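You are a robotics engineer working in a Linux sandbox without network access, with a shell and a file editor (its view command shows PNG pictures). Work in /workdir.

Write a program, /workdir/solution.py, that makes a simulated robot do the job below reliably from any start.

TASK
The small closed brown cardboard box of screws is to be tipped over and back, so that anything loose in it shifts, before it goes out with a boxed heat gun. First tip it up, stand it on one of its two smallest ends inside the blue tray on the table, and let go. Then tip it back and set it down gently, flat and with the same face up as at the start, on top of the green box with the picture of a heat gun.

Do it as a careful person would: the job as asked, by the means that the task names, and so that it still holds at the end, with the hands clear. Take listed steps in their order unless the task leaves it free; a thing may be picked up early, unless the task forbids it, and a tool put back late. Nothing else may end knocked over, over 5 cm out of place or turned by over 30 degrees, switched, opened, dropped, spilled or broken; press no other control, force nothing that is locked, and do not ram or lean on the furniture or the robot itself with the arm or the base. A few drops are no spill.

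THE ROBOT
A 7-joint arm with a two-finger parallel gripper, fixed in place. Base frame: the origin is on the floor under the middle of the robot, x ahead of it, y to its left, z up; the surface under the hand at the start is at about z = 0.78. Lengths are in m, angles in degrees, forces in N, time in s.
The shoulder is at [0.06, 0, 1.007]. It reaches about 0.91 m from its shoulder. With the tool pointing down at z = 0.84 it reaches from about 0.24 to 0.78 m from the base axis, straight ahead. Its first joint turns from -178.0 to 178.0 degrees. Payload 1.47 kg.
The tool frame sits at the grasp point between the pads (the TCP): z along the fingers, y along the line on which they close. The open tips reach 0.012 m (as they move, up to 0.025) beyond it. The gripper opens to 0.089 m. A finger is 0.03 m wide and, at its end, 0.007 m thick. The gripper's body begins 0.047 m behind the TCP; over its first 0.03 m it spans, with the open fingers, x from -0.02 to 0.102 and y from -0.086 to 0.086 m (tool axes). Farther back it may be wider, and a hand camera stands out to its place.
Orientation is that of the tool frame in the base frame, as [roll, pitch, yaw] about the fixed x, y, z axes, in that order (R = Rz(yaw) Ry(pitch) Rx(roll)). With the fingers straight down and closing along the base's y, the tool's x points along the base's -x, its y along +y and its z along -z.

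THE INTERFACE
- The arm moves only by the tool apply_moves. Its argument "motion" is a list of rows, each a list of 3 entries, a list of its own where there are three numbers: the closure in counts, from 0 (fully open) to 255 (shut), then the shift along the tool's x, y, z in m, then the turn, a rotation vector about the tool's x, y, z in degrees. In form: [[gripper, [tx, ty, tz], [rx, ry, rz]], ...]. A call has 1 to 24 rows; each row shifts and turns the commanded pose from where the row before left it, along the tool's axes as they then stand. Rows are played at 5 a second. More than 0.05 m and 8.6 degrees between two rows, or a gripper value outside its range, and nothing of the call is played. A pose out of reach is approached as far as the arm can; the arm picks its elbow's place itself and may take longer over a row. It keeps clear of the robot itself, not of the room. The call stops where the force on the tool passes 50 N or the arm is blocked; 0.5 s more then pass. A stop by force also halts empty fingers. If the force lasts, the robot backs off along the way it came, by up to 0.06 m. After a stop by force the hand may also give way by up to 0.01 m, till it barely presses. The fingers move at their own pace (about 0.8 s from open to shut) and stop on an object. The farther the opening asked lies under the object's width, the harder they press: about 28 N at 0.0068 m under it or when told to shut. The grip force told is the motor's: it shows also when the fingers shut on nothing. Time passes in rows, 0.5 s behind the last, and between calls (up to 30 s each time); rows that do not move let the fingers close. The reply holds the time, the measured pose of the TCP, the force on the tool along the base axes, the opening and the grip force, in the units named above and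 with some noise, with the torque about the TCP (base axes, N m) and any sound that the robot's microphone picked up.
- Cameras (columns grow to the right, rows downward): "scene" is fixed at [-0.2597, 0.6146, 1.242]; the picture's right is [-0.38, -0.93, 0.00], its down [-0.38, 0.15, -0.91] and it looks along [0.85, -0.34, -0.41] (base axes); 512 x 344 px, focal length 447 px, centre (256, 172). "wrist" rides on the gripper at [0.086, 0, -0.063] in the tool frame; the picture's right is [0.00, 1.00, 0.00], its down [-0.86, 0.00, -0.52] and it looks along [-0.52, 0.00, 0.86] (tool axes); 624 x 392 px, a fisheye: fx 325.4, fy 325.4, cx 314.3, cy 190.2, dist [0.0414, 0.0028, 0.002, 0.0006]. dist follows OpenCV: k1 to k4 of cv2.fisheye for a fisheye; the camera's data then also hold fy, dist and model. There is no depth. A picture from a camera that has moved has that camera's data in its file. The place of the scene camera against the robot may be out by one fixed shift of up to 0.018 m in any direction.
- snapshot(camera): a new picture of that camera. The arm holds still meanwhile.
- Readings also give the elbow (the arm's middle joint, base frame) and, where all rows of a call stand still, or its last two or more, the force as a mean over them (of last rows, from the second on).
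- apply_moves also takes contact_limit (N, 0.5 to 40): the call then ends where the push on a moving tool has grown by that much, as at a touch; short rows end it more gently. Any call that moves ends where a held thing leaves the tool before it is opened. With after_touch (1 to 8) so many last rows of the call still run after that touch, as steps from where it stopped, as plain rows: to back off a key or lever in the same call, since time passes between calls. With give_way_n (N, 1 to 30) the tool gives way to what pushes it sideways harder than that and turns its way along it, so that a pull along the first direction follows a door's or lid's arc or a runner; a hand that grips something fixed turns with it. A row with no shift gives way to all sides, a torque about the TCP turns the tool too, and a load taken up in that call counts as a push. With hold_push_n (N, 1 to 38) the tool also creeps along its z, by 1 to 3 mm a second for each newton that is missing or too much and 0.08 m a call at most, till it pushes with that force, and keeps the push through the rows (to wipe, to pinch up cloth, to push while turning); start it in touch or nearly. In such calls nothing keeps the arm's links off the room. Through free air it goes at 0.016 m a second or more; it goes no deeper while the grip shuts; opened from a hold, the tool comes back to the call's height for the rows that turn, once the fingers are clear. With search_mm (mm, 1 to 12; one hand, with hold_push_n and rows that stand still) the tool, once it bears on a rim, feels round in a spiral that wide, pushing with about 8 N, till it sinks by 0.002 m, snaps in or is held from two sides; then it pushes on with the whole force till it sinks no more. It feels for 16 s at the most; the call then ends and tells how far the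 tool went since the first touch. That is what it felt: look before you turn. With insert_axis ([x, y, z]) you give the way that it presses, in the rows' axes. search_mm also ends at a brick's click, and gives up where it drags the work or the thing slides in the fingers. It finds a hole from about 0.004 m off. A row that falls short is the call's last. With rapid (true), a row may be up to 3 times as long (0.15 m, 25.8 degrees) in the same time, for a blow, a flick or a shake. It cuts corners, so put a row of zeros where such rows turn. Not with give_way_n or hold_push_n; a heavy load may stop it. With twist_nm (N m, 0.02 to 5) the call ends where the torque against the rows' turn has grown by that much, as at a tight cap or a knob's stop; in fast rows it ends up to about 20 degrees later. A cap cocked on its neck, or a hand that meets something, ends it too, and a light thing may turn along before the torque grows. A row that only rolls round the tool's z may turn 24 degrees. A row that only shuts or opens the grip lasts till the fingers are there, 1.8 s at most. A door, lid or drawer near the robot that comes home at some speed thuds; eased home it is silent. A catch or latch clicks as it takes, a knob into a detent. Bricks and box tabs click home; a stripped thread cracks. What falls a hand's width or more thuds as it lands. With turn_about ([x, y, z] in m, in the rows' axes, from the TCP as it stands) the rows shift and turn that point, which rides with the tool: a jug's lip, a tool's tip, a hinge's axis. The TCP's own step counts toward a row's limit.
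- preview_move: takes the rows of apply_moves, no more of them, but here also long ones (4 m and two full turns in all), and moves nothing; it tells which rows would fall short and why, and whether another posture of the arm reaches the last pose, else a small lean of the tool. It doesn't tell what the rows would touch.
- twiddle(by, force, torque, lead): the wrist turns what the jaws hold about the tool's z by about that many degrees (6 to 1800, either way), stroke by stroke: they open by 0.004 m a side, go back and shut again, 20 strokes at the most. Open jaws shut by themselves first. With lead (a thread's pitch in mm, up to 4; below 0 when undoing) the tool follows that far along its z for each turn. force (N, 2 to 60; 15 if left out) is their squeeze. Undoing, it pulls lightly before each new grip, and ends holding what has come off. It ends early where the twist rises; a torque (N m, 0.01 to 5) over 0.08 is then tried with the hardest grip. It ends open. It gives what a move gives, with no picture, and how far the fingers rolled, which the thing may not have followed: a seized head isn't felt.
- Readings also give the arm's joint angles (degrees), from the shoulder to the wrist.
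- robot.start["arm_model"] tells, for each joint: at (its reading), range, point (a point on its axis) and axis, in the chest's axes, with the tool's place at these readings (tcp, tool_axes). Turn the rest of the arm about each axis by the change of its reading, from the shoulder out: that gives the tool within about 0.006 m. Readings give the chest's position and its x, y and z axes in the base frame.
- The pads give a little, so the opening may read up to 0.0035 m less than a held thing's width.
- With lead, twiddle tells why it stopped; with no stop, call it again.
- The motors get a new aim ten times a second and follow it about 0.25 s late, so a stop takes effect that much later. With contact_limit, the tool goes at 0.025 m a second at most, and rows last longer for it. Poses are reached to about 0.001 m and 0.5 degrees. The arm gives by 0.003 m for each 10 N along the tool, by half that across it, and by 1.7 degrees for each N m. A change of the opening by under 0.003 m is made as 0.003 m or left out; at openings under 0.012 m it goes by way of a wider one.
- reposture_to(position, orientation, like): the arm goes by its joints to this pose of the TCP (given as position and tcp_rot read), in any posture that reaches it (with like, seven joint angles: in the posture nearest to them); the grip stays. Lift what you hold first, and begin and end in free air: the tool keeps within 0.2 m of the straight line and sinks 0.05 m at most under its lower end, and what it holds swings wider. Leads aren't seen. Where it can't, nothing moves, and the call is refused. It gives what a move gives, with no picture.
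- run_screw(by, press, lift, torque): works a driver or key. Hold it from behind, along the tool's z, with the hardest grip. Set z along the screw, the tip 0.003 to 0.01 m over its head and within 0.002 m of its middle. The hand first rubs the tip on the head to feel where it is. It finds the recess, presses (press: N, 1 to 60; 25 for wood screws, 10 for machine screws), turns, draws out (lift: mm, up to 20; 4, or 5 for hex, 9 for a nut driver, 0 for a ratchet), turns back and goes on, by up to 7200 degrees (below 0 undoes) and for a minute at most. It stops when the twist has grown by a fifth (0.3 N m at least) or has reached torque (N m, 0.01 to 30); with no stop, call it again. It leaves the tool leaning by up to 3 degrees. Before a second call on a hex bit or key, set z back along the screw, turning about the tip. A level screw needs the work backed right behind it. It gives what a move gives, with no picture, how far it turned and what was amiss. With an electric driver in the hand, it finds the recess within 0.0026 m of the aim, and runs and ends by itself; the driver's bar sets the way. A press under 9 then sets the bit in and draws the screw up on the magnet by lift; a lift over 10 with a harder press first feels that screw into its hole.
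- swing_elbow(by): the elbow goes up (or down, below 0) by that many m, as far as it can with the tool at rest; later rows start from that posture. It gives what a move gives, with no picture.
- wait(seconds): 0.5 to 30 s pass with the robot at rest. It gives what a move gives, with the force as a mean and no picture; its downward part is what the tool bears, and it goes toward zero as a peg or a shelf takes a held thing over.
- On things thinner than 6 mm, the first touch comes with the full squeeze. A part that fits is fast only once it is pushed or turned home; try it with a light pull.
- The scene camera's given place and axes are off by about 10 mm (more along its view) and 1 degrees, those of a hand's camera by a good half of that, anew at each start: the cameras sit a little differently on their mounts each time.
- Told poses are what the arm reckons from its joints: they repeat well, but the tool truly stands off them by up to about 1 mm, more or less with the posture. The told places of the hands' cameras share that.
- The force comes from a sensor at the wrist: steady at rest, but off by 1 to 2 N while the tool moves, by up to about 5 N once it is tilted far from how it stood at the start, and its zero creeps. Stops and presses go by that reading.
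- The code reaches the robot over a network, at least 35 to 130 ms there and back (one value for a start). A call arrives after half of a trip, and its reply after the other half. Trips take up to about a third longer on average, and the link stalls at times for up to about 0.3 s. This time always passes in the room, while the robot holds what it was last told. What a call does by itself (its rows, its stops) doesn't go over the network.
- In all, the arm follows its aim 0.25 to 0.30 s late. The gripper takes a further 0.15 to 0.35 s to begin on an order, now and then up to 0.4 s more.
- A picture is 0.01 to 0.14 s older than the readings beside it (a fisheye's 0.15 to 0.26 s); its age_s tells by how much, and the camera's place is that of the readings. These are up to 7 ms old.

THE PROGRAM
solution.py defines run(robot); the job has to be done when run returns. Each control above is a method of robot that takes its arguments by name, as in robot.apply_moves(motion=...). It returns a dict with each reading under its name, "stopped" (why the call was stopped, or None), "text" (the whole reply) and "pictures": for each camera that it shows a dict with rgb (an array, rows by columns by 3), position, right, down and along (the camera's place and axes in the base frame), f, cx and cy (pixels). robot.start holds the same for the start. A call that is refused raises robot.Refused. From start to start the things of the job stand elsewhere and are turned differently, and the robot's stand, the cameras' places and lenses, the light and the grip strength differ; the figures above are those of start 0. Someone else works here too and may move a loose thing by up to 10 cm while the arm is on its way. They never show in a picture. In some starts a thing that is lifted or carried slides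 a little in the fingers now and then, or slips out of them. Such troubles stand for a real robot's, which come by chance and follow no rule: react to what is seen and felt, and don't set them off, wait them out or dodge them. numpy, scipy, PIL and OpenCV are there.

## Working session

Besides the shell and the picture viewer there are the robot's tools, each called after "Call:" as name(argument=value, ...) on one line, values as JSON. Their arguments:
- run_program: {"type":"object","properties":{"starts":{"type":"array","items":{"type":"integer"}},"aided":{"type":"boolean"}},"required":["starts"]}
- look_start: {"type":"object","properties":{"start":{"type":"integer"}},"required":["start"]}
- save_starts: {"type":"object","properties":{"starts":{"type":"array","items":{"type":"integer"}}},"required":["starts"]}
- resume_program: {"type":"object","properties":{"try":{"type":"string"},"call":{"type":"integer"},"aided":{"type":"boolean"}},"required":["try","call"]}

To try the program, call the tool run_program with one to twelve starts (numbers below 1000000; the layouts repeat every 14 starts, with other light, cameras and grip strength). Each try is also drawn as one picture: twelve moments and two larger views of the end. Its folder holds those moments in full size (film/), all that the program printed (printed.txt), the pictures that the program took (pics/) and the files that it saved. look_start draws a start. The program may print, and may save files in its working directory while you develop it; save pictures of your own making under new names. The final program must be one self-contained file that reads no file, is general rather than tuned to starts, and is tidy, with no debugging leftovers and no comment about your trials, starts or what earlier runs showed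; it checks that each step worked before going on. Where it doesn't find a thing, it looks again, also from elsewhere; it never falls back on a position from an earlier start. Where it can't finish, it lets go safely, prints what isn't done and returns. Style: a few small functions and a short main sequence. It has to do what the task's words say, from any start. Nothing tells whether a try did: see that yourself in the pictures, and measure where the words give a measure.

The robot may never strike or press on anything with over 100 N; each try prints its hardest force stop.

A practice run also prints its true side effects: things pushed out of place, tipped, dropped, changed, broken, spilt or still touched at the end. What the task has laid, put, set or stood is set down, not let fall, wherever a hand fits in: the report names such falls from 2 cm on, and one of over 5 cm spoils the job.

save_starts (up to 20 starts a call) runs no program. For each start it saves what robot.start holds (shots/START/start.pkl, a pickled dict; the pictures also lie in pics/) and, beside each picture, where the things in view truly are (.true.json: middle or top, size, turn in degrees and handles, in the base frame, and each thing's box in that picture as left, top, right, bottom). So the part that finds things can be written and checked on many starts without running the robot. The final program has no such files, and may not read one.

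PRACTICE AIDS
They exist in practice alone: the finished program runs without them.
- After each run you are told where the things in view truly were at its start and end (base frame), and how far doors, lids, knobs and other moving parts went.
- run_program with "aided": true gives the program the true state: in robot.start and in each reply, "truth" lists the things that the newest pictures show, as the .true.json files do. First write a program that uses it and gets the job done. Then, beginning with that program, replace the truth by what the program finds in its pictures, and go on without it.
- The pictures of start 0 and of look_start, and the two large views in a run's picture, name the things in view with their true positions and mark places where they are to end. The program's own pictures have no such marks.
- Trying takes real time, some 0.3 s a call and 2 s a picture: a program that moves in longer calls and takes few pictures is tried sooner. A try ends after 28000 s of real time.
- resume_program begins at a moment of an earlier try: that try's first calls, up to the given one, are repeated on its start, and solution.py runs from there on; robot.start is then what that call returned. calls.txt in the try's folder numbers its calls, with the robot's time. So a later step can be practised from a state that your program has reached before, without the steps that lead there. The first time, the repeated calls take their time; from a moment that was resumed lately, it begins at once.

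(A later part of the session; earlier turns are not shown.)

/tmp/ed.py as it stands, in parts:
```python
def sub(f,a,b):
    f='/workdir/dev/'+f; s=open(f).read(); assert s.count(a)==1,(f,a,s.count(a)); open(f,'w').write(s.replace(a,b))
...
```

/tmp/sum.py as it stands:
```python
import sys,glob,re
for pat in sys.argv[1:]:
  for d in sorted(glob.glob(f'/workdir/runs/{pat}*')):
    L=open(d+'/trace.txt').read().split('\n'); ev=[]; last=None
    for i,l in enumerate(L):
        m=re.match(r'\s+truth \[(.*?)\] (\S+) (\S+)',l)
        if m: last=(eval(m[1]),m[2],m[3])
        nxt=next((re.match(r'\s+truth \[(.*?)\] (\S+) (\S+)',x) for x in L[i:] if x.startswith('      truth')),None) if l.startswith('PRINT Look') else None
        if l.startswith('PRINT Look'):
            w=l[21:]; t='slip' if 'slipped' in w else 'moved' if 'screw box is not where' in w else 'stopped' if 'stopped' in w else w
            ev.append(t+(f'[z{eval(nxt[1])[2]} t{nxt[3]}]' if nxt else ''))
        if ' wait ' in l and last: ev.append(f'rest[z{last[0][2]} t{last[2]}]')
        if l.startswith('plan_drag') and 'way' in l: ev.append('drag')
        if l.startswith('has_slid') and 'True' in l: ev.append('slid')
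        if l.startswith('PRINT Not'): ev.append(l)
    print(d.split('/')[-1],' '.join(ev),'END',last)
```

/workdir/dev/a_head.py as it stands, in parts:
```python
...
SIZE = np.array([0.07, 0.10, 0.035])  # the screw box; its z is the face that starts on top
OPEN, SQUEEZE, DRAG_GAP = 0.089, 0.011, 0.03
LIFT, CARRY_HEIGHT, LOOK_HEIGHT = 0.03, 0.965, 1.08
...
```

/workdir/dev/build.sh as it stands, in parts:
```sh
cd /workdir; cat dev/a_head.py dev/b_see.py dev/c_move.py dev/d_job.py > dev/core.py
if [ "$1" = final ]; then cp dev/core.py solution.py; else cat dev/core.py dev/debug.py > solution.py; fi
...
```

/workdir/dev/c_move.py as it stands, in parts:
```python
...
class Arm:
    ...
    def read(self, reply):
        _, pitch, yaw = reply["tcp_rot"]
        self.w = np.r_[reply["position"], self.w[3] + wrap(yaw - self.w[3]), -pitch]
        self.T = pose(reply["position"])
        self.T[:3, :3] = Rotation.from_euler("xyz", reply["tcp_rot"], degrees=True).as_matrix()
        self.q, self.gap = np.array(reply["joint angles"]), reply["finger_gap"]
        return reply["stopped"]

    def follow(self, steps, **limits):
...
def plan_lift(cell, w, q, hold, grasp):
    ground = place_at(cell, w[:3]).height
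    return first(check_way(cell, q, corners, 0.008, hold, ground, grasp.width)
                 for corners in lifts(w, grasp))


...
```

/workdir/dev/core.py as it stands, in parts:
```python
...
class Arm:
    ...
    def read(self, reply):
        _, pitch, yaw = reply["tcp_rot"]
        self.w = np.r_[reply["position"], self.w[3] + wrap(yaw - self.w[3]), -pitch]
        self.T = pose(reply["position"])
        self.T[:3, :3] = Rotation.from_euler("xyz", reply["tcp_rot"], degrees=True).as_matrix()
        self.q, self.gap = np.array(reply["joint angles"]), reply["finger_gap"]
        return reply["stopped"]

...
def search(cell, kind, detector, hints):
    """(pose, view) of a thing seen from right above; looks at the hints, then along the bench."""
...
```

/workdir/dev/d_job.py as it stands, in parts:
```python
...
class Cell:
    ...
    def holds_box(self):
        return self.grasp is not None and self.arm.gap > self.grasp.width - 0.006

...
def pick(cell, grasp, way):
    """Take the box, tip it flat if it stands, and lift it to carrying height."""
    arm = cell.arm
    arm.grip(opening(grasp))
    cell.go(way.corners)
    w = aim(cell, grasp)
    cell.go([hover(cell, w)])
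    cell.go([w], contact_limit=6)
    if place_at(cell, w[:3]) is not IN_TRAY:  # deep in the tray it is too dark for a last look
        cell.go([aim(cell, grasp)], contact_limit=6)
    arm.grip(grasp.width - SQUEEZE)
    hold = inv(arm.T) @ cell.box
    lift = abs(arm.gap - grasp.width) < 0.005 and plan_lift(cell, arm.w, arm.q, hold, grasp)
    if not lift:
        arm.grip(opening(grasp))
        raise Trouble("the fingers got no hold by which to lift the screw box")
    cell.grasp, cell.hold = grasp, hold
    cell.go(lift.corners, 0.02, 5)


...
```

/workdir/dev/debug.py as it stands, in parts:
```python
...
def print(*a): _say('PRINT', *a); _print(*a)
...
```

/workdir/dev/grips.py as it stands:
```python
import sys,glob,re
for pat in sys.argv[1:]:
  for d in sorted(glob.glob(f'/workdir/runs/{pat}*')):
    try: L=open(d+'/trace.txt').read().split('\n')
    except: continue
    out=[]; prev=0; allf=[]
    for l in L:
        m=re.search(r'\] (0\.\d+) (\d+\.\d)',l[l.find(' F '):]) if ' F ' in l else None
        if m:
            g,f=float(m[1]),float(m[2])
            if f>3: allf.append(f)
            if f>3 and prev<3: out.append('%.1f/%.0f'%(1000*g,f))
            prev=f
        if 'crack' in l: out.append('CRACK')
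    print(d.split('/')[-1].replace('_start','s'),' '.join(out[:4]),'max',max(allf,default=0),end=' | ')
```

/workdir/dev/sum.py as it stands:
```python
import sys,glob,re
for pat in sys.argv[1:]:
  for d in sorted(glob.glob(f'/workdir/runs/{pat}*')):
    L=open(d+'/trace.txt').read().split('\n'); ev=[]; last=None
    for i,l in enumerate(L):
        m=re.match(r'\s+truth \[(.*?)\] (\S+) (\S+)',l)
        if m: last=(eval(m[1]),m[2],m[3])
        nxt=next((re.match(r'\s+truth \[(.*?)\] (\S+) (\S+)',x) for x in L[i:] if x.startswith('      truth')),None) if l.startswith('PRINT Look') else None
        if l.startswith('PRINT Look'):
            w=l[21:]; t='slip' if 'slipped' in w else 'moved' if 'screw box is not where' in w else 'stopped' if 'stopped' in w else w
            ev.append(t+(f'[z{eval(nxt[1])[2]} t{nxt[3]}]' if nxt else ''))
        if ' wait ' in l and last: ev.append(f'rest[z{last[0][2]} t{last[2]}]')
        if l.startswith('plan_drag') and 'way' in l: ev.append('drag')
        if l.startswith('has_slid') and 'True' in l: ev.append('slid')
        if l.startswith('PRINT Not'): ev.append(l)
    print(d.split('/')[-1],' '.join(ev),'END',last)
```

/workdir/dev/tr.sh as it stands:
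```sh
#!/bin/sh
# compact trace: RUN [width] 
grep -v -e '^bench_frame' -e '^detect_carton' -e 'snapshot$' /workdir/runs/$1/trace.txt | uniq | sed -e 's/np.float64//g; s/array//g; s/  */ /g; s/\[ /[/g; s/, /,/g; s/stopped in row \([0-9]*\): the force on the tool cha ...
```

```bash
cd /workdir/dev; mkdir -p old5; cp a_head.py b_see.py c_move.py d_job.py old5/; python3 - <<'E'
from ed import *
sub('a_head.py','OPEN, SQUEEZE, DRAG_GAP = 0.089, 0.011, 0.03','OPEN, DRAG_GAP = 0.089, 0.03\nSQUEEZE = 0.004  # the opening asked lies this far under the width: more would dent the cardboard')
sub('c_move.py','''        self.q, self.gap = np.array(reply["joint angles"]), reply["finger_gap"]
''','''        self.q, self.gap = np.array(reply["joint angles"]), reply["finger_gap"]
        self.presses = reply["finger_force"] > 2
''')
sub('d_job.py','return self.grasp is not None and self.arm.gap > self.grasp.width - 0.006','return self.grasp is not None and self.arm.presses')
sub('d_job.py','''    lift = abs(arm.gap - grasp.width) < 0.005 and plan_lift(cell, arm.w, arm.q, hold, grasp)
''','''    gripped = arm.presses and arm.gap < grasp.width + 0.004
    lift = gripped and plan_lift(cell, arm.w, arm.q, hold, grasp)
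''')
E
sh build.sh; grep -h "slip\|left the" /workdir/runs/019_start119/trace.txt | cut -c1-330 | head
```

```text
1100 dev/core.py
   #37 apply 10  77.0 [0.2175, 0.4267, 0.9658] [-179.6, -52.6, 38.0] [110, -22, -30, 150, -90, 41, 110] F [0.3, -0.3, -0.3] 0.0585 0.3 stopped in row 9: the held thing left the tool; the commanded pose is  ['stopped in row 9: the held thing left the tool; the commanded pose is now the measured one']
PRINT Looking again: the screw box slipped out of the fingers.
   #79 apply 12  172.6 [0.2385, 0.4329, 0.9277] [179.7, -30.1, 37.6] [45, -11, 25, 144, -30, 24, 59] F [0.3, -0.1, -0.1] 0.0585 0.1 stopped in row 8: the held thing left the tool; the commanded pose is  ['stopped in row 8: the held thing left the tool; the commanded pose is now the measured one']
PRINT Looking again: the screw box slipped out of the fingers.
   #98 apply 14  216.9 [0.2527, 0.4375, 0.965] [-179.8, 30.0, 120.8] [72, 19, 5, 94, -22, 90, -39] F [0.3, -0.1, -0.5] 0.0585 0.0 stopped in row 14: the held thing left the tool; the commanded pose is ['heard: thud', 'stopped in row 14: the held thing left the tool; the commanded pose is now the measured one']
PRINT Looking again: the screw box slipped out of the fingers.
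   #134 apply 14  300.9 [0.2927, 0.3627, 0.9658] [-179.9, -52.4, 8.4] [24, -26, 46, 149, -53, 35, 105] F [0.1, -0.1, 0.3] 0.0588 0.0 stopped in row 5: the held thing left the tool; the commanded pose is  ['heard: thud', 'stopped in row 5: the held thing left the tool; the commanded pose is now the measured one']
PRINT Looking again: the screw box slipped out of the fingers.
   #149 apply 12  337.1 [0.264, 0.4109, 0.9097] [-179.8, 15.1, -163.2] [74, -4, -6, 134, -19, 42, -116] F [0.3, 0.1, -0.1] 0.0588 0.1 stopped in row 7: the held thing left the tool; the commanded pose is  ['stopped in row 7: the held thing left the tool; the commanded pose is now the measured one']
PRINT Looking again: the screw box slipped out of the fingers.
```

Call:
run_program(starts=[123,74,73,105,118,106,119,125], aided=true)

```text
start 123: the program ran to its end; ended at 232 s after 112 calls; force stops 0; side effects: none; picture: runs/021_start123/film.png
truly, at the start (base frame, m): small screw box middle [0.125, 0.695, 0.797], turned -135.0 degrees; parts tray top [0.265, 0.477, 0.784], turned -51.0 degrees; sample heat gun box middle [0.528, 0.306, 0.82], turned -135.0 degrees; parts tray middle [0.265, 0.477, 0.84], turned -51.0 degrees
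truly, at the end (base frame, m): small screw box middle [0.529, 0.305, 0.877], turned 93.0 degrees; sample heat gun box middle [0.528, 0.306, 0.82], turned -135.0 degrees; parts tray middle [0.265, 0.477, 0.84], turned -51.0 degrees; parts tray middle [0.74, 0.094, 0.84], turned -43.0 degrees
truly, parts that move: heat gun switch slides from 0 (shut) to 16 (open) mm: 0 at the start, 0 to 0 on the way, 0 at the end
Looking again: the arm was stopped on its way.
Done: the screw box stood on end in the tray and now lies on the heat gun box.

start 74: the program ran to its end; ended at 101 s after 47 calls; force stops 0; side effects: none; picture: runs/021_start74/film.png
truly, at the start (base frame, m): small screw box middle [0.133, 0.561, 0.797], turned -37.0 degrees; parts tray top [0.327, 0.463, 0.784], turned -129.0 degrees; sample heat gun box middle [0.549, 0.215, 0.82], turned -135.0 degrees; parts tray middle [0.327, 0.463, 0.84], turned -129.0 degrees
truly, at the end (base frame, m): small screw box middle [0.551, 0.218, 0.877], turned -96.0 degrees; sample heat gun box middle [0.549, 0.215, 0.82], turned -135.0 degrees; parts tray middle [0.327, 0.463, 0.84], turned -129.0 degrees; parts tray middle [0.761, 0.003, 0.84], turned -43.0 degrees
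truly, parts that move: heat gun switch slides from 0 (shut) to 16 (open) mm: 0 at the start, 0 to 0 on the way, 0 at the end
Done: the screw box stood on end in the tray and now lies on the heat gun box.

start 73: the program ran to its end; ended at 189 s after 86 calls; force stops 0; side effects: none; picture: runs/021_start73/film.png
truly, at the start (base frame, m): small screw box middle [0.246, 0.533, 0.797], turned 57.0 degrees; parts tray top [0.481, 0.39, 0.784], turned 22.0 degrees; sample heat gun box middle [0.695, 0.2, 0.82], turned -135.0 degrees; parts tray middle [0.481, 0.39, 0.84], turned 22.0 degrees
truly, at the end (base frame, m): small screw box middle [0.67, 0.198, 0.877], turned 107.0 degrees; parts tray top [0.481, 0.39, 0.784], turned 22.0 degrees; sample heat gun box middle [0.695, 0.2, 0.82], turned -135.0 degrees; parts tray middle [0.481, 0.39, 0.84], turned 22.0 degrees; parts tray middle [0.907, -0.012, 0.84], turned -43.0 degrees
truly, parts that move: heat gun switch slides from 0 (shut) to 16 (open) mm: 0 at the start, 0 to 0 on the way, 0 at the end
Looking again: the screw box slipped out of the fingers.
Looking again: the screw box slipped out of the fingers.
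Done: the screw box stood on end in the tray and now lies on the heat gun box.
It fell on the way, so which face is up was judged from how it rolled.

start 105: the program ran to its end; ended at 158 s after 78 calls; force stops 0; side effects: none; picture: runs/021_start105/film.png
truly, at the start (base frame, m): small screw box middle [0.088, 0.591, 0.797], turned -135.0 degrees; parts tray top [0.228, 0.414, 0.784], turned -107.0 degrees; sample heat gun box middle [0.491, 0.202, 0.82], turned -135.0 degrees; parts tray middle [0.228, 0.414, 0.84], turned -107.0 degrees
truly, at the end (base frame, m): small screw box middle [0.482, 0.216, 0.877], turned 70.0 degrees; sample heat gun box middle [0.491, 0.202, 0.82], turned -135.0 degrees; parts tray middle [0.228, 0.414, 0.84], turned -107.0 degrees; parts tray middle [0.703, -0.01, 0.84], turned -43.0 degrees
truly, parts that move: heat gun switch slides from 0 (shut) to 16 (open) mm: 0 at the start, 0 to 0 on the way, 0 at the end
Looking again: the screw box is not where it was.
Done: the screw box stood on end in the tray and now lies on the heat gun box.

start 118: the program ran to its end; ended at 139 s after 65 calls; force stops 0; side effects: none; picture: runs/021_start118/film.png
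truly, at the start (base frame, m): small screw box middle [0.126, 0.694, 0.797], turned -135.0 degrees; parts tray top [0.352, 0.547, 0.784], turned -61.0 degrees; sample heat gun box middle [0.529, 0.305, 0.82], turned -135.0 degrees
truly, at the end (base frame, m): small screw box middle [0.523, 0.316, 0.877], turned 153.0 degrees; parts tray top [0.352, 0.547, 0.784], turned -61.0 degrees; sample heat gun box middle [0.529, 0.305, 0.82], turned -135.0 degrees; parts tray middle [0.352, 0.547, 0.84], turned -61.0 degrees; parts tray middle [0.741, 0.093, 0.84], turned -43.0 degrees
truly, parts that move: heat gun switch slides from 0 (shut) to 16 (open) mm: 0 at the start, 0 to 0 on the way, 0 at the end
Done: the screw box stood on end in the tray and now lies on the heat gun box.

start 106: the program ran to its end; ended at 237 s after 118 calls; force stops 0; side effects: none; picture: runs/021_start106/film.png
truly, at the start (base frame, m): small screw box middle [0.144, 0.499, 0.797], turned -71.0 degrees; parts tray top [0.416, 0.327, 0.784], turned -39.0 degrees; sample heat gun box middle [0.562, 0.067, 0.82], turned -135.0 degrees; parts tray middle [0.416, 0.327, 0.84], turned -39.0 degrees
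truly, at the end (base frame, m): small screw box middle [0.563, 0.07, 0.877], turned -82.0 degrees; parts tray top [0.416, 0.327, 0.784], turned -39.0 degrees; sample heat gun box middle [0.562, 0.067, 0.82], turned -135.0 degrees; parts tray middle [0.416, 0.327, 0.84], turned -39.0 degrees; parts tray middle [0.774, -0.145, 0.84], turned -43.0 degrees
truly, parts that move: heat gun switch slides from 0 (shut) to 16 (open) mm: 0 at the start, 0 to 0 on the way, 0 at the end
Looking again: the screw box slipped out of the fingers.
Looking again: the screw box slipped out of the fingers.
Looking again: the screw box slipped out of the fingers.
Looking again: the screw box slipped out of the fingers.
Done: the screw box stood on end in the tray and now lies on the heat gun box.
It fell on the way, so which face is up was judged from how it rolled.

start 119: the program ran to its end; ended at 267 s after 121 calls; force stops 0; side effects: none; picture: runs/021_start119/film.png
truly, at the start (base frame, m): small screw box middle [0.088, 0.591, 0.797], turned -135.0 degrees; parts tray top [0.228, 0.414, 0.784], turned -107.0 degrees; sample heat gun box middle [0.491, 0.202, 0.82], turned -135.0 degrees; parts tray middle [0.228, 0.414, 0.84], turned -107.0 degrees
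truly, at the end (base frame, m): small screw box middle [0.48, 0.215, 0.877], turned -19.0 degrees; sample heat gun box middle [0.491, 0.202, 0.82], turned -135.0 degrees; parts tray middle [0.703, -0.01, 0.84], turned -43.0 degrees; parts tray middle [0.228, 0.414, 0.84], turned -107.0 degrees
truly, parts that move: heat gun switch slides from 0 (shut) to 16 (open) mm: 0 at the start, 0 to 0 on the way, 0 at the end
Looking again: the screw box slipped out of the fingers.
Looking again: the screw box slipped out of the fingers.
Done: the screw box stood on end in the tray and now lies on the heat gun box.
It fell on the way, so which face is up was judged from how it rolled.

start 125: the program ran to its end; ended at 104 s after 49 calls; force stops 0; side effects: none; picture: runs/021_start125/film.png
truly, at the start (base frame, m): small screw box middle [0.196, 0.554, 0.797], turned -66.0 degrees; parts tray top [0.341, 0.371, 0.784], turned -151.0 degrees; sample heat gun box middle [0.568, 0.196, 0.82], turned -135.0 degrees; parts tray middle [0.341, 0.371, 0.84], turned -151.0 degrees
truly, at the end (base frame, m): small screw box middle [0.571, 0.199, 0.877], turned -113.0 degrees; sample heat gun box middle [0.568, 0.196, 0.82], turned -135.0 degrees; parts tray middle [0.341, 0.371, 0.84], turned -151.0 degrees; parts tray middle [0.78, -0.016, 0.84], turned -43.0 degrees
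truly, parts that move: heat gun switch slides from 0 (shut) to 16 (open) mm: 0 at the start, 0 to 0 on the way, 0 at the end
Done: the screw box stood on end in the tray and now lies on the heat gun box.
```

```bash
cd /workdir/dev; python3 sum.py 021; python3 grips.py 021 | tr '|' '\n'; echo; sh tr.sh 021_start123 170 | sed -n 40,130p
```

```text
021_start105 moved[z0.797 t0] rest[z0.797 t0] rest[z0.834 t90] rest[z0.877 t0] END ((0.482, 0.216, 0.877), '70.0', '0')
021_start106 slip[z0.797 t0] slip[z0.797 t0] rest[z0.834 t90] slip[z0.801 t0] slip[z0.801 t0] slid rest[z0.877 t0] END ((0.563, 0.07, 0.877), '-82.0', '0')
021_start118 rest[z0.797 t0] rest[z0.834 t90] rest[z0.877 t0] END ((0.523, 0.316, 0.877), '153.0', '0')
021_start119 slip[z0.797 t0] rest[z0.834 t90] slip[z0.819 t90] rest[z0.819 t90] rest[z0.834 t90] rest[z0.877 t0] END ((0.48, 0.215, 0.877), '-19.0', '0')
021_start123 stopped[z0.797 t0] drag drag rest[z0.797 t0] rest[z0.834 t90] rest[z0.877 t0] END ((0.529, 0.305, 0.877), '93.0', '0')
021_start125 rest[z0.834 t90] rest[z0.877 t0] END ((0.571, 0.199, 0.877), '-113.0', '0')
021_start73 slip[z0.797 t0] rest[z0.834 t90] slip[z0.801 t0] slid rest[z0.877 t0] END ((0.67, 0.198, 0.877), '107.0', '0')
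021_start74 rest[z0.834 t90] rest[z0.877 t0] END ((0.551, 0.218, 0.877), '-96.0', '0')
021s105 69.1/10 68.8/10 69.1/10 max 10.6 
 021s106 69.5/8 69.2/8 69.2/8 69.2/8 max 11.0 
 021s118 69.3/10 68.9/10 68.9/10 max 10.5 
 021s119 69.2/9 69.2/10 69.2/10 34.4/10 max 9.8 
 021s123 68.8/10 68.8/10 68.8/10 max 10.4 
 021s125 69.2/10 69.2/10 max 10.7 
 021s73 69.1/10 68.8/10 68.8/10 69.1/10 max 10.4 
 021s74 69.1/8 69.1/9 max 8.6 
 
let_go () -> None 0.0s
 #30 18 57.7 [0.0953,0.3779,1.1204] [179.7,0.1,134.9]  0.0889 0.0 
 #31 repos 0 61.6 [0.2099,0.3492,1.1197] [-179.7,-9.9,96.7]  0.0889 0.0 
 #32 8 63.8 [0.2328,0.403,1.0805] [179.9,-31.2,66.9]  0.0889 0.0 
 truth [0.199,0.71,0.797] -136.0 0 in tool [0.083 -0.152 0.382]
search (blue tray) -> (T([0.265 0.4766 0.84 ] rv[0. 0. 129.5]),.) 0.3s
 #34 11 67.1 [0.4618,0.2629,1.081] [179.7,-31.0,33.2]  0.0889 0.0 
 truth [0.199,0.71,0.797] -136.0 0 in tool [-0.125 -0.519 0.254]
search (heat gun box) -> (T([0.5302 0.3046 0.82 ] rv[0. 0. -136.]),.) 0.2s
 #36 19 72.0 [0.1178,0.6145,1.0808] [180.0,-31.0,84.5]  0.0889 0.0 
 truth [0.199,0.71,0.797] -136.0 0 in tool [-0.058 0.072 0.296]
 #38 5 74.6 [0.185,0.6327,1.08] [-180.0,-31.0,79.3]  0.0889 0.0 
 truth [0.199,0.71,0.797] -136.0 0 in tool [-0.078 -0.001 0.283]
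search  -> (T([0.1987 0.7105 0.7975] rv[0. 0. 44.2]),.) 1.4s
name_faces () -> T([0.1987 0.7105 0.7975] rv[0. 0. 44.2]) last T([0.1262 0.6954 0.7975] rv[0. 0. 45.]) fell False 0.0s
plan_transfer (tray_spots/0.96) -> None 0.1s
plan_transfer (bench_spots/0.00) -> None 0.3s
plan_transfer (bench_spots/0.96) -> None 0.3s
plan_drag (bench_spots/0.00) -> (way,[[0.1885 0.72 0.8382 78.9547 15. ]
 [0.1685 0.7546 0.8382 78.9547 15. ]]) 0.7s
 #40 6 79.5 [0.1849,0.6327,1.08] [-180.0,-31.0,79.1]  0.0295 0.2 
 #41 10 82.2 [0.1883,0.7205,0.9079] [-179.8,-15.1,78.6]  0.0295 0.1 
 truth [0.199,0.71,0.797] -136.0 0 in tool [-0.037 0.013 0.105]
track  -> T([0.1994 0.7102 0.7975] rv[0. 0. 44.]) proof 0.97 0.1s
 #43 4 5 85.7 [0.1886,0.7198,0.8544] [179.8,-15.3,79.2]  0.0295 0.0 
 #44 20 3 88.5 [0.1887,0.7204,0.8429] [-179.8,-15.0,79.1]  0.0295 0.3 TOUCH 11
 #45 8 90.8 [0.1685,0.7559,0.8426] [-180.0,-14.8,79.2]  0.0295 0.1 
 truth [0.18,0.742,0.797] -136.0 0 in tool [-0.023 0.014 0.041]
 #46 7 92.8 [0.1685,0.7553,0.9112] [179.9,-14.8,79.2]  0.0295 0.1 
 #47 6 95.5 [0.1685,0.7552,0.9109] [179.9,-14.7,79.2]  0.0889 0.1 
 #48 9 98.0 [0.1665,0.6656,1.0793] [179.9,-31.2,80.7]  0.0889 0.1 
 truth [0.18,0.742,0.797] -136.0 0 in tool [-0.08 0. 0.282]
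search  -> (T([0.1804 0.7421 0.7975] rv[0. 0. 44.2]),.) 0.6s
name_faces () -> T([0.1804 0.7421 0.7975] rv[0. 0. 44.2]) last T([0.1793 0.7455 0.7973] rv[-0.3 0.1 44. ]) fell False 0.0s
plan_transfer (tray_spots/0.96) -> None 0.1s
plan_transfer (bench_spots/0.00) -> None 0.3s
plan_transfer (bench_spots/0.96) -> None 0.3s
plan_drag (bench_spots/0.00) -> (way,[[0.1728 0.7328 0.8358 50.7852 30. ]
 [0.1128 0.7328 0.8358 50.7852 30. ]]) 0.3s
 #50 6 102.3 [0.1664,0.6658,1.0792] [179.9,-31.2,80.7]  0.0299 0.0 
 #51 10 105.0 [0.1724,0.7333,0.9061] [-180.0,-30.1,51.0]  0.0299 0.0 
 truth [0.18,0.742,0.797] -136.0 0 in tool [-0.045 0. 0.1 ]
track  -> T([0.1823 0.7418 0.7975] rv[0. 0. 44.]) proof 0.96 0.1s
 #53 4 5 108.5 [0.1724,0.7327,0.8522] [-180.0,-30.1,51.0]  0.0299 0.2 
 #54 20 3 111.0 [0.1722,0.7328,0.8441] [180.0,-29.9,50.8]  0.0299 0.1 TOUCH 9
 #55 10 113.6 [0.1156,0.7379,0.8435] [-179.8,-30.3,50.7]  0.0302 0.6 
 truth [0.126,0.747,0.797] -139.0 0 in tool [-0.012 0.002 0.047]
 #56 7 115.7 [0.1159,0.7369,0.9073] [180.0,-29.7,50.4]  0.0299 0.0 
 truth [0.126,0.746,0.797] -139.0 0 in tool [-0.043 0.002 0.102]
 #57 6 118.6 [0.1158,0.737,0.9072] [180.0,-29.7,50.4]  0.0889 0.0 
 #58 11 121.4 [0.1183,0.6675,1.0793] [-180.0,-31.0,85.1]  0.0889 0.0 
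 truth [0.126,0.746,0.797] -139.0 0 in tool [-0.078 0.001 0.283]
search  -> (T([0.1264 0.7464 0.7975] rv[0. 0. 41.1]),.) 0.6s
name_faces () -> T([0.1264 0.7464 0.7975] rv[0. 0. 41.1]) last T([0.1258 0.7473 0.797 ] rv[0.2 -0.4 44. ]) fell False 0.0s
plan_transfer (tray_spots/0.96) -> None 0.0s
plan_transfer (bench_spots/0.00) -> (G(front[0. 1. 0.] tilt 30.0 carry 30.0 up[0. 0. 1.] w0.07),way) 2.3s
 #60 10 127.2 [0.1274,0.7467,0.878] [179.7,-29.8,131.2]  0.0889 0.1 
 truth [0.126,0.746,0.797] -139.0 0 in tool [-0.04 -0.002 0.07 ]
track  -> T([0.1266 0.7468 0.7975] rv[0. 0. 41.4]) proof 0.96 0.1s
 #62 3 129.0 [0.1267,0.746,0.878] [-179.7,-29.9,131.4]  0.0889 0.0 
 #63 5 6 132.9 [0.1265,0.7477,0.8083] [180.0,-30.0,131.4]  0.0889 0.0 
 truth [0.126,0.746,0.797] -139.0 0 in tool [-0.006 -0.001 0.009]
track  -> T([0.1269 0.7469 0.7975] rv[0. 0. 41.3]) proof 0.94 0.1s
 #65 3 6 134.5 [0.127,0.7467,0.8086] [180.0,-30.0,131.4]  0.0889 0.1 
 #66 6 136.7 [0.1272,0.7467,0.8089] [180.0,-30.0,131.4]  0.0688 9.9 
 truth [0.126,0.746,0.798] -139.0 0 in tool [-0.005 -0.001 0.01 ]
 #67 4 138.2 [0.1268,0.7468,0.8385] [180.0,-30.0,131.4]  0.0688 9.4 
 truth [0.126,0.746,0.827] -139.0 0 in tool [-0.006 -0.001 0.01 ]
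has_slid () -> False T([-0.0054 -0.0001 0.0101] rv[150. 0. 90.1]) 0.1s
 #69 14 144.7 [0.0592,0.6801,0.839] [-179.7,-30.2,53.9]  0.0688 9.9 
 truth [0.057,0.679,0.827] 144.0 0 in tool [-0.008 -0.001 0.009]
has_slid () -> False T([-0.0054 -0.0001 0.0101] rv[150. 0. 90.1]) 0.1s
 #71 4 8 146.5 [0.0599,0.6794,0.8386] [179.8,-29.9,54.2]  0.0688 10.1 
 truth [0.058,0.678,0.827] 144.0 0 in tool [-0.008 -0.001 0.009]
 #72 18 2.5 150.8 [0.0603,0.6796,0.8115] [179.8,-29.9,54.2]  0.0688 10.0 
 truth [0.058,0.679,0.8] 144.0 0 in tool [-0.007 -0.002 0.009]
 #73 18 2.5 152.2 [0.0602,0.6802,0.8092] [-179.7,-30.1,54.4]  0.0688 10.0 TOUCH 4
 truth [0.058,0.679,0.798] 145.0 0 in tool [-0.008 -0.001 0.009]
 #74 6 154.5 [0.0603,0.6801,0.8092] [-179.7,-30.1,54.4]  0.0889 0.0 
 truth [0.058,0.679,0.797] 144.0 0 in tool [-0.008 -0.001 0.009]
 #75 7 156.6 [0.0602,0.6801,0.8793] [-179.7,-30.1,54.4]  0.0889 0.1 
 #76 wait 0 158.7 [0.0602,0.68,0.879] [-179.7,-30.1,54.4]  0.0889 0.1 
 truth [0.058,0.679,0.797] 144.0 0 in tool [-0.043 -0.001 0.07 ]
track  -> T([0.0594 0.6796 0.7975] rv[0. 0. -35.5]) proof 0.95 0.1s
plan_transfer (tray_spots/0.96) -> (G(front[0. 1. 0.] tilt 37.5 carry 37.5 up[-0. -1. -0.] w0.07),way) 0.7s
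 #78 4 161.4 [0.043,0.6566,0.8784] [179.8,-37.1,54.7]  0.0889 0.0 
 truth [0.058,0.679,0.797] 144.0 0 in tool [-0.028 -0.001 0.081]
track  -> T([0.059 0.6796 0.7975] rv[0. 0. -35.5]) proof 0.97 0.1s
 #80 3 163.0 [0.0428,0.6565,0.8782] [-180.0,-37.8,54.0]  0.0889 0.0 
 #81 5 6 166.9 [0.0427,0.6571,0.8087] [-180.0,-37.8,54.5]  0.0889 0.0 
 truth [0.058,0.679,0.797] 144.0 0 in tool [0.014 -0. 0.026]
```

```bash
cd /workdir/dev; sed -n '/^plan_transfer.*G(/,/^let_go/p' /workdir/runs/021_start123/trace.txt | head -24 | cut -c1-330; echo; sh tr.sh 021_start106 170 | grep -A14 -B14 'has_slid.*True'; echo; sh tr.sh 021_start73 170 | grep -A14 -B14 'has_slid.*True'
```

```text
plan_transfer (bench_spots/0.00) -> (G(front[0. 1. 0.] tilt 7.5 carry 7.5 up[0. 0. 1.] w0.07), way)  2.7s
   #25 apply 10  46.6 [0.1244, 0.696, 0.8744] [179.9, -7.6, 135.3] [56, 60, 54, 60, -42, 72, -35] F [-0.1, 0.2, 0.1] 0.0889 0.1  
   #26 snapshot
      truth [0.125, 0.695, 0.797] -135.0 0 in tool [-0.011 -0.     0.077]
track (screw box) -> T([0.1262 0.6954 0.7975] rv[ 0.  0. 45.]) proof 0.95 0.1s
   #27 apply 3  48.2 [0.1268, 0.6955, 0.8753] [179.9, -7.7, 134.8] [56, 60, 54, 60, -42, 72, -34] F [-0.2, 0.1, -0.2] 0.0889 0.1  
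   #28 apply 5 6 51.4 [0.1261, 0.6963, 0.8281] [179.6, -7.1, 135.1] [55, 64, 54, 62, -45, 68, -33] F [-0.6, -0.7, 1.8] 0.0893 0.8 stopped in row 3: the force on the tool changed by as much as was aske ["stopped in row 3: the force on the tool changed by as much as was asked; the commanded pose now lies on the row's line, as far 
      truth [0.198, 0.71, 0.797] -136.0 0 in tool [-0.045  0.06   0.026]
PRINT Looking again: the arm was stopped on its way.
   #29 apply 7  53.4 [0.1271, 0.6952, 0.8973] [-179.3, -7.5, 134.9] [57, 60, 55, 56, -41, 76, -36] F [0.0, 0.2, -0.1] 0.0889 0.1  
      truth [0.199, 0.71, 0.797] -136.0 0 in tool [-0.053  0.063  0.093]
let_go () -> None  0.0s
plan_transfer (bench_spots/0.00) -> (G(front[0. 1. 0.] tilt 30.0 carry 30.0 up[0. 0. 1.] w0.07), way)  2.3s
   #60 apply 10  127.2 [0.1274, 0.7467, 0.878] [179.7, -29.8, 131.2] [58, 55, 36, 67, -6, 45, -51] F [0.1, 0.2, 0.0] 0.0889 0.1  
   #61 snapshot
      truth [0.126, 0.746, 0.797] -139.0 0 in tool [-0.04  -0.002  0.07 ]
track (screw box) -> T([0.1266 0.7468 0.7975] rv[ 0.   0.  41.4]) proof 0.96 0.1s
   #62 apply 3  129.0 [0.1267, 0.746, 0.878] [-179.7, -29.9, 131.4] [58, 55, 36, 67, -6, 46, -52] F [0.0, 0.4, -0.1] 0.0889 0.0  
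   #63 apply 5 6 132.9 [0.1265, 0.7477, 0.8083] [180.0, -30.0, 131.4] [59, 61, 35, 68, -7, 39, -54] F [0.0, 0.3, 0.0] 0.0889 0.0  
   #64 snapshot
      truth [0.126, 0.746, 0.797] -139.0 0 in tool [-0.006 -0.001  0.009]
track (screw box) -> T([0.1269 0.7469 0.7975] rv[ 0.   0.  41.3]) proof 0.94 0.1s
   #65 apply 3 6 134.5 [0.127, 0.7467, 0.8086] [180.0, -30.0, 131.4] [58, 61, 35, 68, -7, 39, -54] F [0.1, 0.4, 0.0] 0.0889 0.1  
   #66 apply 6  136.7 [0.1272, 0.7467, 0.8089] [180.0, -30.0, 131.4] [58, 61, 35, 68, -7, 39, -54] F [0.0, -0.2, 0.9] 0.0688 9.9  

 #100 11 200.2 [0.3664,0.2721,1.0799] [-179.9,-31.0,41.3]  0.0889 0.2 
 truth [0.424,0.324,0.801] -95.0 0 in tool [-0.077 -0. 0.279]
search  -> (T([0.4246 0.3245 0.8015] rv[0. 0. 85.4]),.) 0.7s
name_faces () -> T([0.4246 0.3245 0.8015] rv[0. 0. 85.4]) last T([0.4259 0.3253 0.8855] rv[0.2 -0.1 84.9]) fell True 0.0s
plan_transfer (carton_spots/0.96) -> (G(front[-0. -1. -0.] tilt 7.5 carry 7.5 up[0. 0. 1.] w0.07),way) 0.1s
 #102 10 203.6 [0.4243,0.3244,0.9401] [179.8,-7.3,-4.4]  0.0889 0.0 
 truth [0.424,0.324,0.801] -95.0 0 in tool [-0.018 -0. 0.138]
track  -> T([0.4256 0.3246 0.8015] rv[0. 0. 85.5]) proof 0.94 0.1s
 #104 3 205.1 [0.4257,0.325,0.9402] [179.8,-7.3,-4.3]  0.0889 0.1 
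 #105 7 6 211.3 [0.4254,0.3249,0.8086] [-179.8,-7.5,-4.9]  0.0889 0.1 
 #106 6 213.5 [0.4254,0.325,0.8089] [-179.7,-7.5,-4.9]  0.0692 7.9 
 truth [0.424,0.325,0.802] -95.0 0 in tool [-0.002 0. 0.007]
 #107 11 216.3 [0.4254,0.3248,0.9649] [-179.9,-7.9,-5.0]  0.0692 9.9 
 truth [0.424,0.325,0.946] -95.0 3 in tool [-0.004 -0. 0.019]
has_slid () -> True T([-0.0037 0.0005 0.0205] rv[-175.7 -0.3 -90.4]) 0.2s
 #109 12 219.7 [0.5667,0.0704,0.9646] [179.8,-7.1,8.0]  0.0692 11.0 
 truth [0.566,0.07,0.946] -82.0 2 in tool [-0.003 0. 0.018]
 truth [0.565,0.07,0.946] -82.0 2 in tool [-0.004 0. 0.018]
has_slid () -> False T([-0.0037 0.0005 0.0205] rv[-175.7 -0.3 -90.4]) 0.3s
lid_agreement () -> 0.94343746 0.0s
 #111 8 8 223.0 [0.5653,0.07,0.9284] [-179.8,-4.3,7.9]  0.0692 10.7 
 truth [0.563,0.07,0.91] -82.0 1 in tool [-0.004 -0. 0.018]
 #112 18 2.5 227.1 [0.5656,0.0701,0.9018] [-179.8,-4.3,8.0]  0.0692 10.5 
 truth [0.563,0.07,0.883] -82.0 1 in tool [-0.004 -0. 0.019]
 #113 18 2.5 229.0 [0.565,0.0698,0.8962] [179.5,-4.5,7.5]  0.0692 10.5 TOUCH 6
 truth [0.563,0.07,0.878] -82.0 0 in tool [-0.003 -0.001 0.018]
 #114 6 231.3 [0.565,0.0698,0.8962] [179.5,-4.5,7.5]  0.0885 0.0 
 truth [0.563,0.07,0.877] -82.0 0 in tool [-0.003 -0.001 0.019]
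 #115 7 233.3 [0.5654,0.0696,0.9668] [-179.8,-4.4,7.5]  0.0885 0.1 

 #67 13 144.4 [0.4267,0.376,0.94] [-179.6,7.4,-16.2]  0.0887 0.1 
 truth [0.428,0.378,0.801] 74.0 0 in tool [0.019 -0.001 0.138]
track  -> T([0.4256 0.3758 0.8015] rv[0. 0. 73.8]) proof 0.95 0.1s
 #69 3 146.2 [0.4257,0.376,0.9401] [179.7,7.5,-16.3]  0.0887 0.0 
 #70 7 6 152.5 [0.4255,0.376,0.8092] [-179.9,7.8,-16.2]  0.0887 0.1 
 #71 6 154.9 [0.4257,0.3763,0.81] [-179.8,7.8,-15.7]  0.0691 10.4 
 truth [0.427,0.376,0.801] 74.0 0 in tool [0.003 -0. 0.009]
 #72 12 158.0 [0.4251,0.3768,0.9646] [179.8,7.5,-15.8]  0.0688 9.3 
 truth [0.427,0.376,0.951] 74.0 1 in tool [0.004 0. 0.013]
has_slid () -> False T([0.0012 0.0005 0.0084] rv[172.2 -0.1 -89.5]) 0.1s
 #74 15 162.3 [0.5603,0.277,0.965] [179.9,7.6,85.9]  0.0688 9.8 
 truth [0.56,0.278,0.94] 176.0 6 in tool [0.004 -0. 0.025]
 #75 14 165.8 [0.6697,0.1971,0.9654] [179.7,7.4,167.2]  0.0688 10.3 
 truth [0.669,0.197,0.935] -103.0 7 in tool [0.005 -0. 0.03 ]
has_slid () -> True T([0.0048 0.0004 0.0316] rv[-178.6 -0.2 -89.5]) 0.2s
 #77 24 171.7 [0.6647,0.1969,0.9658] [179.8,7.4,17.8]  0.0688 9.9 
 truth [0.666,0.197,0.935] 108.0 7 in tool [0.005 0. 0.03 ]
has_slid () -> False T([0.0048 0.0004 0.0316] rv[-178.6 -0.2 -89.5]) 0.2s
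lid_agreement () -> 0.9146884 0.0s
 #79 8 8 174.8 [0.6636,0.1959,0.9388] [179.8,-1.5,17.5]  0.0688 10.3 
 truth [0.669,0.197,0.909] 107.0 2 in tool [0.005 0. 0.03 ]
 #80 18 2.5 179.1 [0.6642,0.1966,0.9117] [-179.7,-1.5,17.5]  0.0688 10.3 
 truth [0.67,0.198,0.882] 107.0 2 in tool [0.005 0.001 0.03 ]
 #81 18 2.5 180.7 [0.6644,0.1964,0.9086] [179.9,-1.4,17.5]  0.0688 9.6 TOUCH 5
 truth [0.67,0.198,0.879] 107.0 1 in tool [0.005 0. 0.03 ]
 #82 6 183.0 [0.6644,0.1964,0.9086] [179.9,-1.4,17.5]  0.0887 0.0 
 truth [0.67,0.198,0.877] 107.0 0 in tool [0.005 0. 0.032]
 #83 7 185.1 [0.6639,0.1958,0.9791] [179.9,-1.4,17.5]  0.0887 0.0 
 #84 wait 0 187.3 [0.6639,0.1957,0.9791] [179.9,-1.4,17.5]  0.0887 0.1 
```

```bash
cd /workdir/dev; cat > slides.py <<'E'
import sys,glob,re,numpy as np
for pat in sys.argv[1:]:
  for d in sorted(glob.glob(f'/workdir/runs/{pat}*')):
    try: L=open(d+'/trace.txt').read().split('\n')
    except: continue
    out=[]; held=False; p0=None; p=None
    for l in L:
        m=re.search(r'\] (0\.\d+) (\d+\.\d)',l[l.find(' F '):]) if ' F ' in l else None
        if m:
            f=float(m[2])
            if held and f<=3 and p0 is not None:
                out.append(('%.0f'%(1000*np.linalg.norm(p-p0)))+('x' if 'left the tool' in l else '')); p0=None
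            held=f>3
        t=re.search(r'in tool \[(.*)\]',l)
        if t and held:
            p=np.array(t[1].split(),float)
            if p0 is None: p0=p
    print(d.split('/')[-1].replace('_start','s'),' '.join(out),end=' | ')
  print()
E
python3 slides.py 016 017 018 019 021
```

```text
016s73 1 2 | 016s76 1 0x 0 0x 1x 7 1x 0 0x 1 | 016s83 1 2 | 016s84 0 1 0x 1 | 016s85 26 4x 0x 0x 4x 0x 1 2 | 016s86 6 19 2x 8 | 016s87 2 1 | 016s88 3 1 | 016s89 0x 1 22 1 | 016s90 1 1 1 | 016s91 1 1 1 | 016s92 2 1 | 
017s100 1 1 | 017s101 1 2 | 017s102 3 2 | 017s86 0x 6 0x 1 | 017s89 1x 0x 1 1 1 | 017s93 0x 41 0x 0x 2 1 | 017s94 1x 1x 1 1x 1 6 32 1x 1 | 017s95 0 1 1 | 017s96 1 0x 2x 5x 2 2 1x 3 | 017s97 1x 0x 0 2 5 1 | 017s98 1 0 | 017s99 0 0 1 | 
018s103 0 1 | 018s104 0 1 3 | 018s105 1 1 1 | 018s106 1x 5x 2 1x 1 1x 2 0x 0x 2 | 018s107 1 1 | 018s108 2 1 | 018s109 0 1 1 | 018s110 0 1 1 | 018s111 0x 0 1 1 0x 10 | 018s112 2 1 | 018s89 1 6 | 018s97 0x 1 2 | 
019s113 2 0x 1x 1 1 | 019s114 0x 2x 1 1 | 019s115 1 2 | 019s116 1 1 | 019s117 1 0 | 019s118 1 1 1 | 019s119 5 0x 4 0x 1x 4 1x 0x 3 | 019s120 1 2 | 019s121 1x 1 1x 1 1x 2 | 019s122 1 2 | 019s123 4 0 0 0 0 0 0 0 0 0 0 0 0 0 0 0 0 0 0 0 0 0 0 | 019s124 0 1 2 | 
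021s105 0 0 1 | 021s106 1x 0x 1 1x 0x 11 | 021s118 1 1 1 | 021s119 0x 2 1x 3 1 9 | 021s123 3 30 3 | 021s125 2 2 | 021s73 1x 2 1x 21 | 021s74 1 1 | 
```

```bash
cd /workdir/dev; sh tr.sh 021_start123 170 | sed -n '130,200p'; sh tr.sh 021_start119 170 | tail -32
```

```text
 truth [0.058,0.679,0.797] 144.0 0 in tool [0.014 -0. 0.026]
track  -> T([0.0594 0.6795 0.7975] rv[0. 0. -35.5]) proof 0.95 0.1s
 #83 3 6 168.4 [0.0432,0.6573,0.8082] [179.8,-37.1,54.6]  0.0889 0.0 
 #84 6 170.9 [0.0431,0.6573,0.8084] [179.8,-37.1,54.6]  0.0688 10.0 
 truth [0.058,0.68,0.798] 144.0 0 in tool [0.015 -0.001 0.025]
 #85 12 174.0 [0.0434,0.6567,0.9647] [-179.9,-37.5,54.5]  0.0688 10.3 
 truth [0.058,0.679,0.952] 145.0 2 in tool [0.013 -0.001 0.026]
has_slid () -> False T([0.0154 0.0004 0.0253] rv[142.9 -0.1 90.1]) 0.1s
 #87 12 178.0 [0.2531,0.4563,0.9648] [-179.8,-37.4,-8.5]  0.0688 10.0 
 truth [0.28,0.453,0.952] 82.0 2 in tool [0.014 -0.001 0.027]
has_slid () -> False T([0.0154 0.0004 0.0253] rv[142.9 -0.1 90.1]) 0.2s
track (blue tray) -> T([0.2655 0.4764 0.84 ] rv[0. 0. 129.4]) proof 0.97 0.1s
 #89 15 8 183.6 [0.2523,0.4574,0.8916] [-180.0,-9.0,-7.8]  0.0688 9.8 
 truth [0.269,0.455,0.867] 82.0 31 in tool [0.013 0. 0.027]
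 #90 15 8 187.2 [0.2533,0.456,0.8911] [179.9,52.9,-8.4]  0.0688 10.2 
 truth [0.24,0.458,0.834] 82.0 91 in tool [0.037 -0. 0.045]
 #91 18 2.5 188.4 [0.2532,0.4559,0.8911] [179.9,52.8,-8.4]  0.0688 10.3 TOUCH 3
 #92 6 190.7 [0.2532,0.4559,0.8911] [179.9,52.8,-8.4]  0.0889 0.1 
 truth [0.239,0.458,0.834] 82.0 90 in tool [0.037 -0. 0.046]
 #93 7 192.8 [0.253,0.4555,0.9616] [179.9,52.8,-8.9]  0.0889 0.1 
 #94 wait 0 194.9 [0.253,0.4555,0.9614] [179.9,52.8,-8.9]  0.0889 0.0 
 truth [0.239,0.458,0.834] 82.0 90 in tool [0.093 -0. 0.088]
track  -> T([0.237 0.4578 0.834 ] rv[-90. 0. -97.8]) proof 0.96 0.1s
plan_transfer (carton_spots/0.96) -> (G(front[0. 0. 1.] tilt -37.5 carry 52.5 up[0. 0. 1.] w0.07),way) 0.1s
 #96 5 197.0 [0.2474,0.4566,0.9399] [180.0,37.7,-7.7]  0.0889 0.1 
 truth [0.239,0.458,0.834] 82.0 90 in tool [0.058 -0. 0.089]
track  -> T([0.237 0.4579 0.834 ] rv[-90. 0. -97.9]) proof 0.95 0.1s
 #98 3 198.5 [0.2474,0.4566,0.94] [-179.7,37.3,-7.5]  0.0889 0.1 
 #99 5 6 202.7 [0.2473,0.456,0.8623] [-180.0,37.7,-7.7]  0.0889 0.0 
 #100 6 205.2 [0.2475,0.456,0.8626] [-180.0,37.7,-7.7]  0.0688 10.1 
 truth [0.239,0.457,0.834] 82.0 90 in tool [0.011 0. 0.028]
 #101 14 208.7 [0.2472,0.4563,0.8923] [-179.9,-18.7,-8.0]  0.0688 9.3 
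 truth [0.266,0.454,0.871] 82.0 34 in tool [0.011 -0. 0.026]
 #102 14 212.2 [0.247,0.4561,0.9647] [179.3,-52.5,-7.1]  0.0688 9.5 
 truth [0.275,0.453,0.956] 82.0 2 in tool [0.01 -0.001 0.028]
has_slid () -> False T([0.0091 -0.0005 0.0291] rv[127.7 -0.1 90.1]) 0.1s
 #104 12 215.6 [0.502,0.3024,0.9649] [-179.4,-52.4,2.5]  0.0688 9.8 
 truth [0.53,0.305,0.953] 93.0 5 in tool [0.008 -0.001 0.03 ]
has_slid () -> False T([0.0091 -0.0005 0.0291] rv[127.7 -0.1 90.1]) 0.2s
lid_agreement () -> 0.96337765 0.0s
 #106 9 8 219.3 [0.5011,0.3025,0.918] [179.9,-52.6,3.1]  0.0688 10.4 
 truth [0.529,0.305,0.907] 93.0 4 in tool [0.008 -0.001 0.029]
 #107 18 2.5 223.9 [0.5015,0.3029,0.8921] [-180.0,-52.7,3.0]  0.0688 10.2 TOUCH 18
 truth [0.53,0.306,0.881] 93.0 4 in tool [0.009 -0.002 0.029]
 #108 6 226.4 [0.5015,0.303,0.8922] [179.7,-52.2,3.3]  0.0889 0.1 
 truth [0.529,0.305,0.877] 93.0 0 in tool [0.005 -0.001 0.031]
 #109 7 228.5 [0.5013,0.3028,0.9626] [179.7,-52.2,3.3]  0.0889 0.0 
 #110 wait 0 230.6 [0.5013,0.3028,0.9625] [179.6,-52.2,3.3]  0.0889 0.0 
 truth [0.529,0.305,0.877] 93.0 0 in tool [-0.051 -0.001 0.074]
track  -> T([0.5278 0.304 0.8775] rv[0. 0. -86.9]) proof 0.92 0.1s
 #112 4 232.4 [0.501,0.3024,1.0229] [-179.3,-52.5,2.9]  0.0889 0.0 
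PRINT Done: the screw box stood on end in the tray and now lies on the heat gun box.
plan_transfer (carton_spots/0.96) -> (G(front[0. 0. 1.] tilt -30.0 carry 60.0 up[0. 0. 1.] w0.07),way) 0.4s
 #103 6 224.8 [0.2652,0.4229,0.9402] [-179.4,-59.7,37.5]  0.0888 0.1 
 #104 14 228.4 [0.268,0.4322,1.0098] [-179.8,-7.8,90.4]  0.0888 0.0 
 #105 13 231.7 [0.27,0.4372,0.9402] [180.0,30.2,128.8]  0.0888 0.1 
 truth [0.275,0.431,0.834] 38.0 90 in tool [0.047 0. 0.096]
track  -> T([0.2777 0.429 0.834 ] rv[90. 0. -141.8]) proof 0.95 0.1s
 #107 3 233.3 [0.2721,0.4367,0.9393] [180.0,30.2,128.3]  0.0888 0.1 
 #108 5 6 237.5 [0.2714,0.4365,0.8623] [-179.9,29.7,128.4]  0.0888 0.1 
 #109 6 240.0 [0.2713,0.4366,0.8627] [-179.9,29.7,128.4]  0.0692 9.3 
 truth [0.276,0.431,0.834] 38.0 90 in tool [0.008 0. 0.029]
 #110 13 243.3 [0.2718,0.4368,0.8922] [179.8,-24.8,128.2]  0.0692 8.7 
 truth [0.26,0.452,0.87] 38.0 35 in tool [0.008 0. 0.028]
 #111 13 246.7 [0.2708,0.4364,0.9655] [-179.7,-59.9,128.2]  0.0692 9.1 
 truth [0.254,0.458,0.958] 38.0 0 in tool [0.007 0. 0.027]
has_slid () -> False T([0.0056 0.0004 0.0298] rv[-119.7 -0. -89.8]) 0.2s
 #113 13 250.6 [0.4719,0.1887,0.9641] [-179.4,-60.1,70.2]  0.0692 9.1 
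 truth [0.481,0.215,0.952] -19.0 4 in tool [0.003 -0. 0.03 ]
has_slid () -> False T([0.0056 0.0004 0.0298] rv[-119.7 -0. -89.8]) 0.2s
lid_agreement () -> 0.98168164 0.0s
 #115 9 8 254.4 [0.472,0.1905,0.9166] [179.4,-60.4,70.8]  0.0692 8.9 
 truth [0.481,0.217,0.901] -20.0 7 in tool [0. -0.001 0.032]
 #116 18 2.5 257.9 [0.4716,0.1899,0.8989] [-179.7,-60.5,70.5]  0.0692 8.5 TOUCH 14
 truth [0.481,0.216,0.883] -19.0 6 in tool [-0. 0. 0.032]
 #117 6 260.4 [0.4717,0.19,0.899] [-179.7,-60.5,70.5]  0.0884 0.0 
 truth [0.48,0.215,0.877] -19.0 0 in tool [-0.006 -0. 0.034]
 #118 7 262.5 [0.4724,0.1901,0.97] [-179.7,-60.5,70.0]  0.0884 0.0 
 #119 wait 0 264.6 [0.4723,0.1901,0.9698] [-179.7,-60.5,70.0]  0.0884 0.1 
 truth [0.48,0.215,0.877] -19.0 0 in tool [-0.068 -0.001 0.068]
track  -> T([0.4809 0.2145 0.8775] rv[0. 0. 160.5]) proof 0.91 0.1s
 #121 5 266.7 [0.4725,0.1905,1.0296] [-179.7,-60.5,70.0]  0.0884 0.0 
PRINT Done: the screw box stood on end in the tray and now lies on the heat gun box.
PRINT It fell on the way,so which face is up was judged from how it rolled.
```

```bash
cd /workdir; cat > solution.py <<'E'
def run(robot):
    def grip(mm, n=6):
        c = int(round(255 * (1 - mm / 89)))
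        return robot.apply_moves(motion=[[c, [0, 0, 0], [0, 0, 0]]] * n), c
    for mm in (65.5, 65, 64.5, 64, 63.5, 63, 62, 61, 60):
        r, c = grip(mm)
        w = robot.wait(seconds=10)
        grip(82)
        t, _ = grip(67)
        print(mm, c, r["finger_gap"], r["finger_force"], '->', w["finger_gap"], w["finger_force"], 'probe at 67:', t["finger_gap"], t["finger_force"], [l for l in (r["text"] + "\n" + w["text"]).split("\n") if "heard" in l])
        grip(82)
E
```

```text
(no output)
```

Call:
resume_program(try="019_start123", call=26, aided=true)

```text
start 123: the program ran to its end; ended at 232 s after 45 calls; force stops 0; side effects: none; picture: runs/022_start123/film.png
truly, at the start (base frame, m): small screw box middle [0.125, 0.695, 0.797], turned -135.0 degrees; parts tray top [0.265, 0.477, 0.784], turned -51.0 degrees; sample heat gun box middle [0.528, 0.306, 0.82], turned -135.0 degrees; parts tray middle [0.265, 0.477, 0.84], turned -51.0 degrees
truly, at the end (base frame, m): small screw box middle [0.126, 0.697, 0.797], turned -135.0 degrees; sample heat gun box middle [0.528, 0.306, 0.82], turned -135.0 degrees; heat gun middle [-0.047, 0.861, 0.816], turned -65.0 degrees; parts tray middle [0.265, 0.477, 0.84], turned -51.0 degrees
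65.5 67 0.0688 9.8 -> 0.0688 10.3 probe at 67: 0.0691 8.3 []
65 69 0.0688 12.7 -> 0.0688 12.6 probe at 67: 0.0691 7.5 []
64.5 70 0.0684 15.2 -> 0.0684 15.0 probe at 67: 0.0691 5.9 []
64 72 0.0684 15.4 -> 0.0684 15.1 probe at 67: 0.0691 5.6 []
63.5 73 0.0684 15.3 -> 0.0684 15.8 probe at 67: 0.0691 5.3 []
63 74 0.0684 16.2 -> 0.0684 15.6 probe at 67: 0.0688 6.0 []
62 77 0.0673 17.0 -> 0.0673 16.5 probe at 67: 0.0767 0.1 []
61 80 0.0659 15.4 -> 0.0659 15.3 probe at 67: 0.0673 0.2 []
60 83 0.0655 16.6 -> 0.0655 17.0 probe at 67: 0.0673 0.7 []
```

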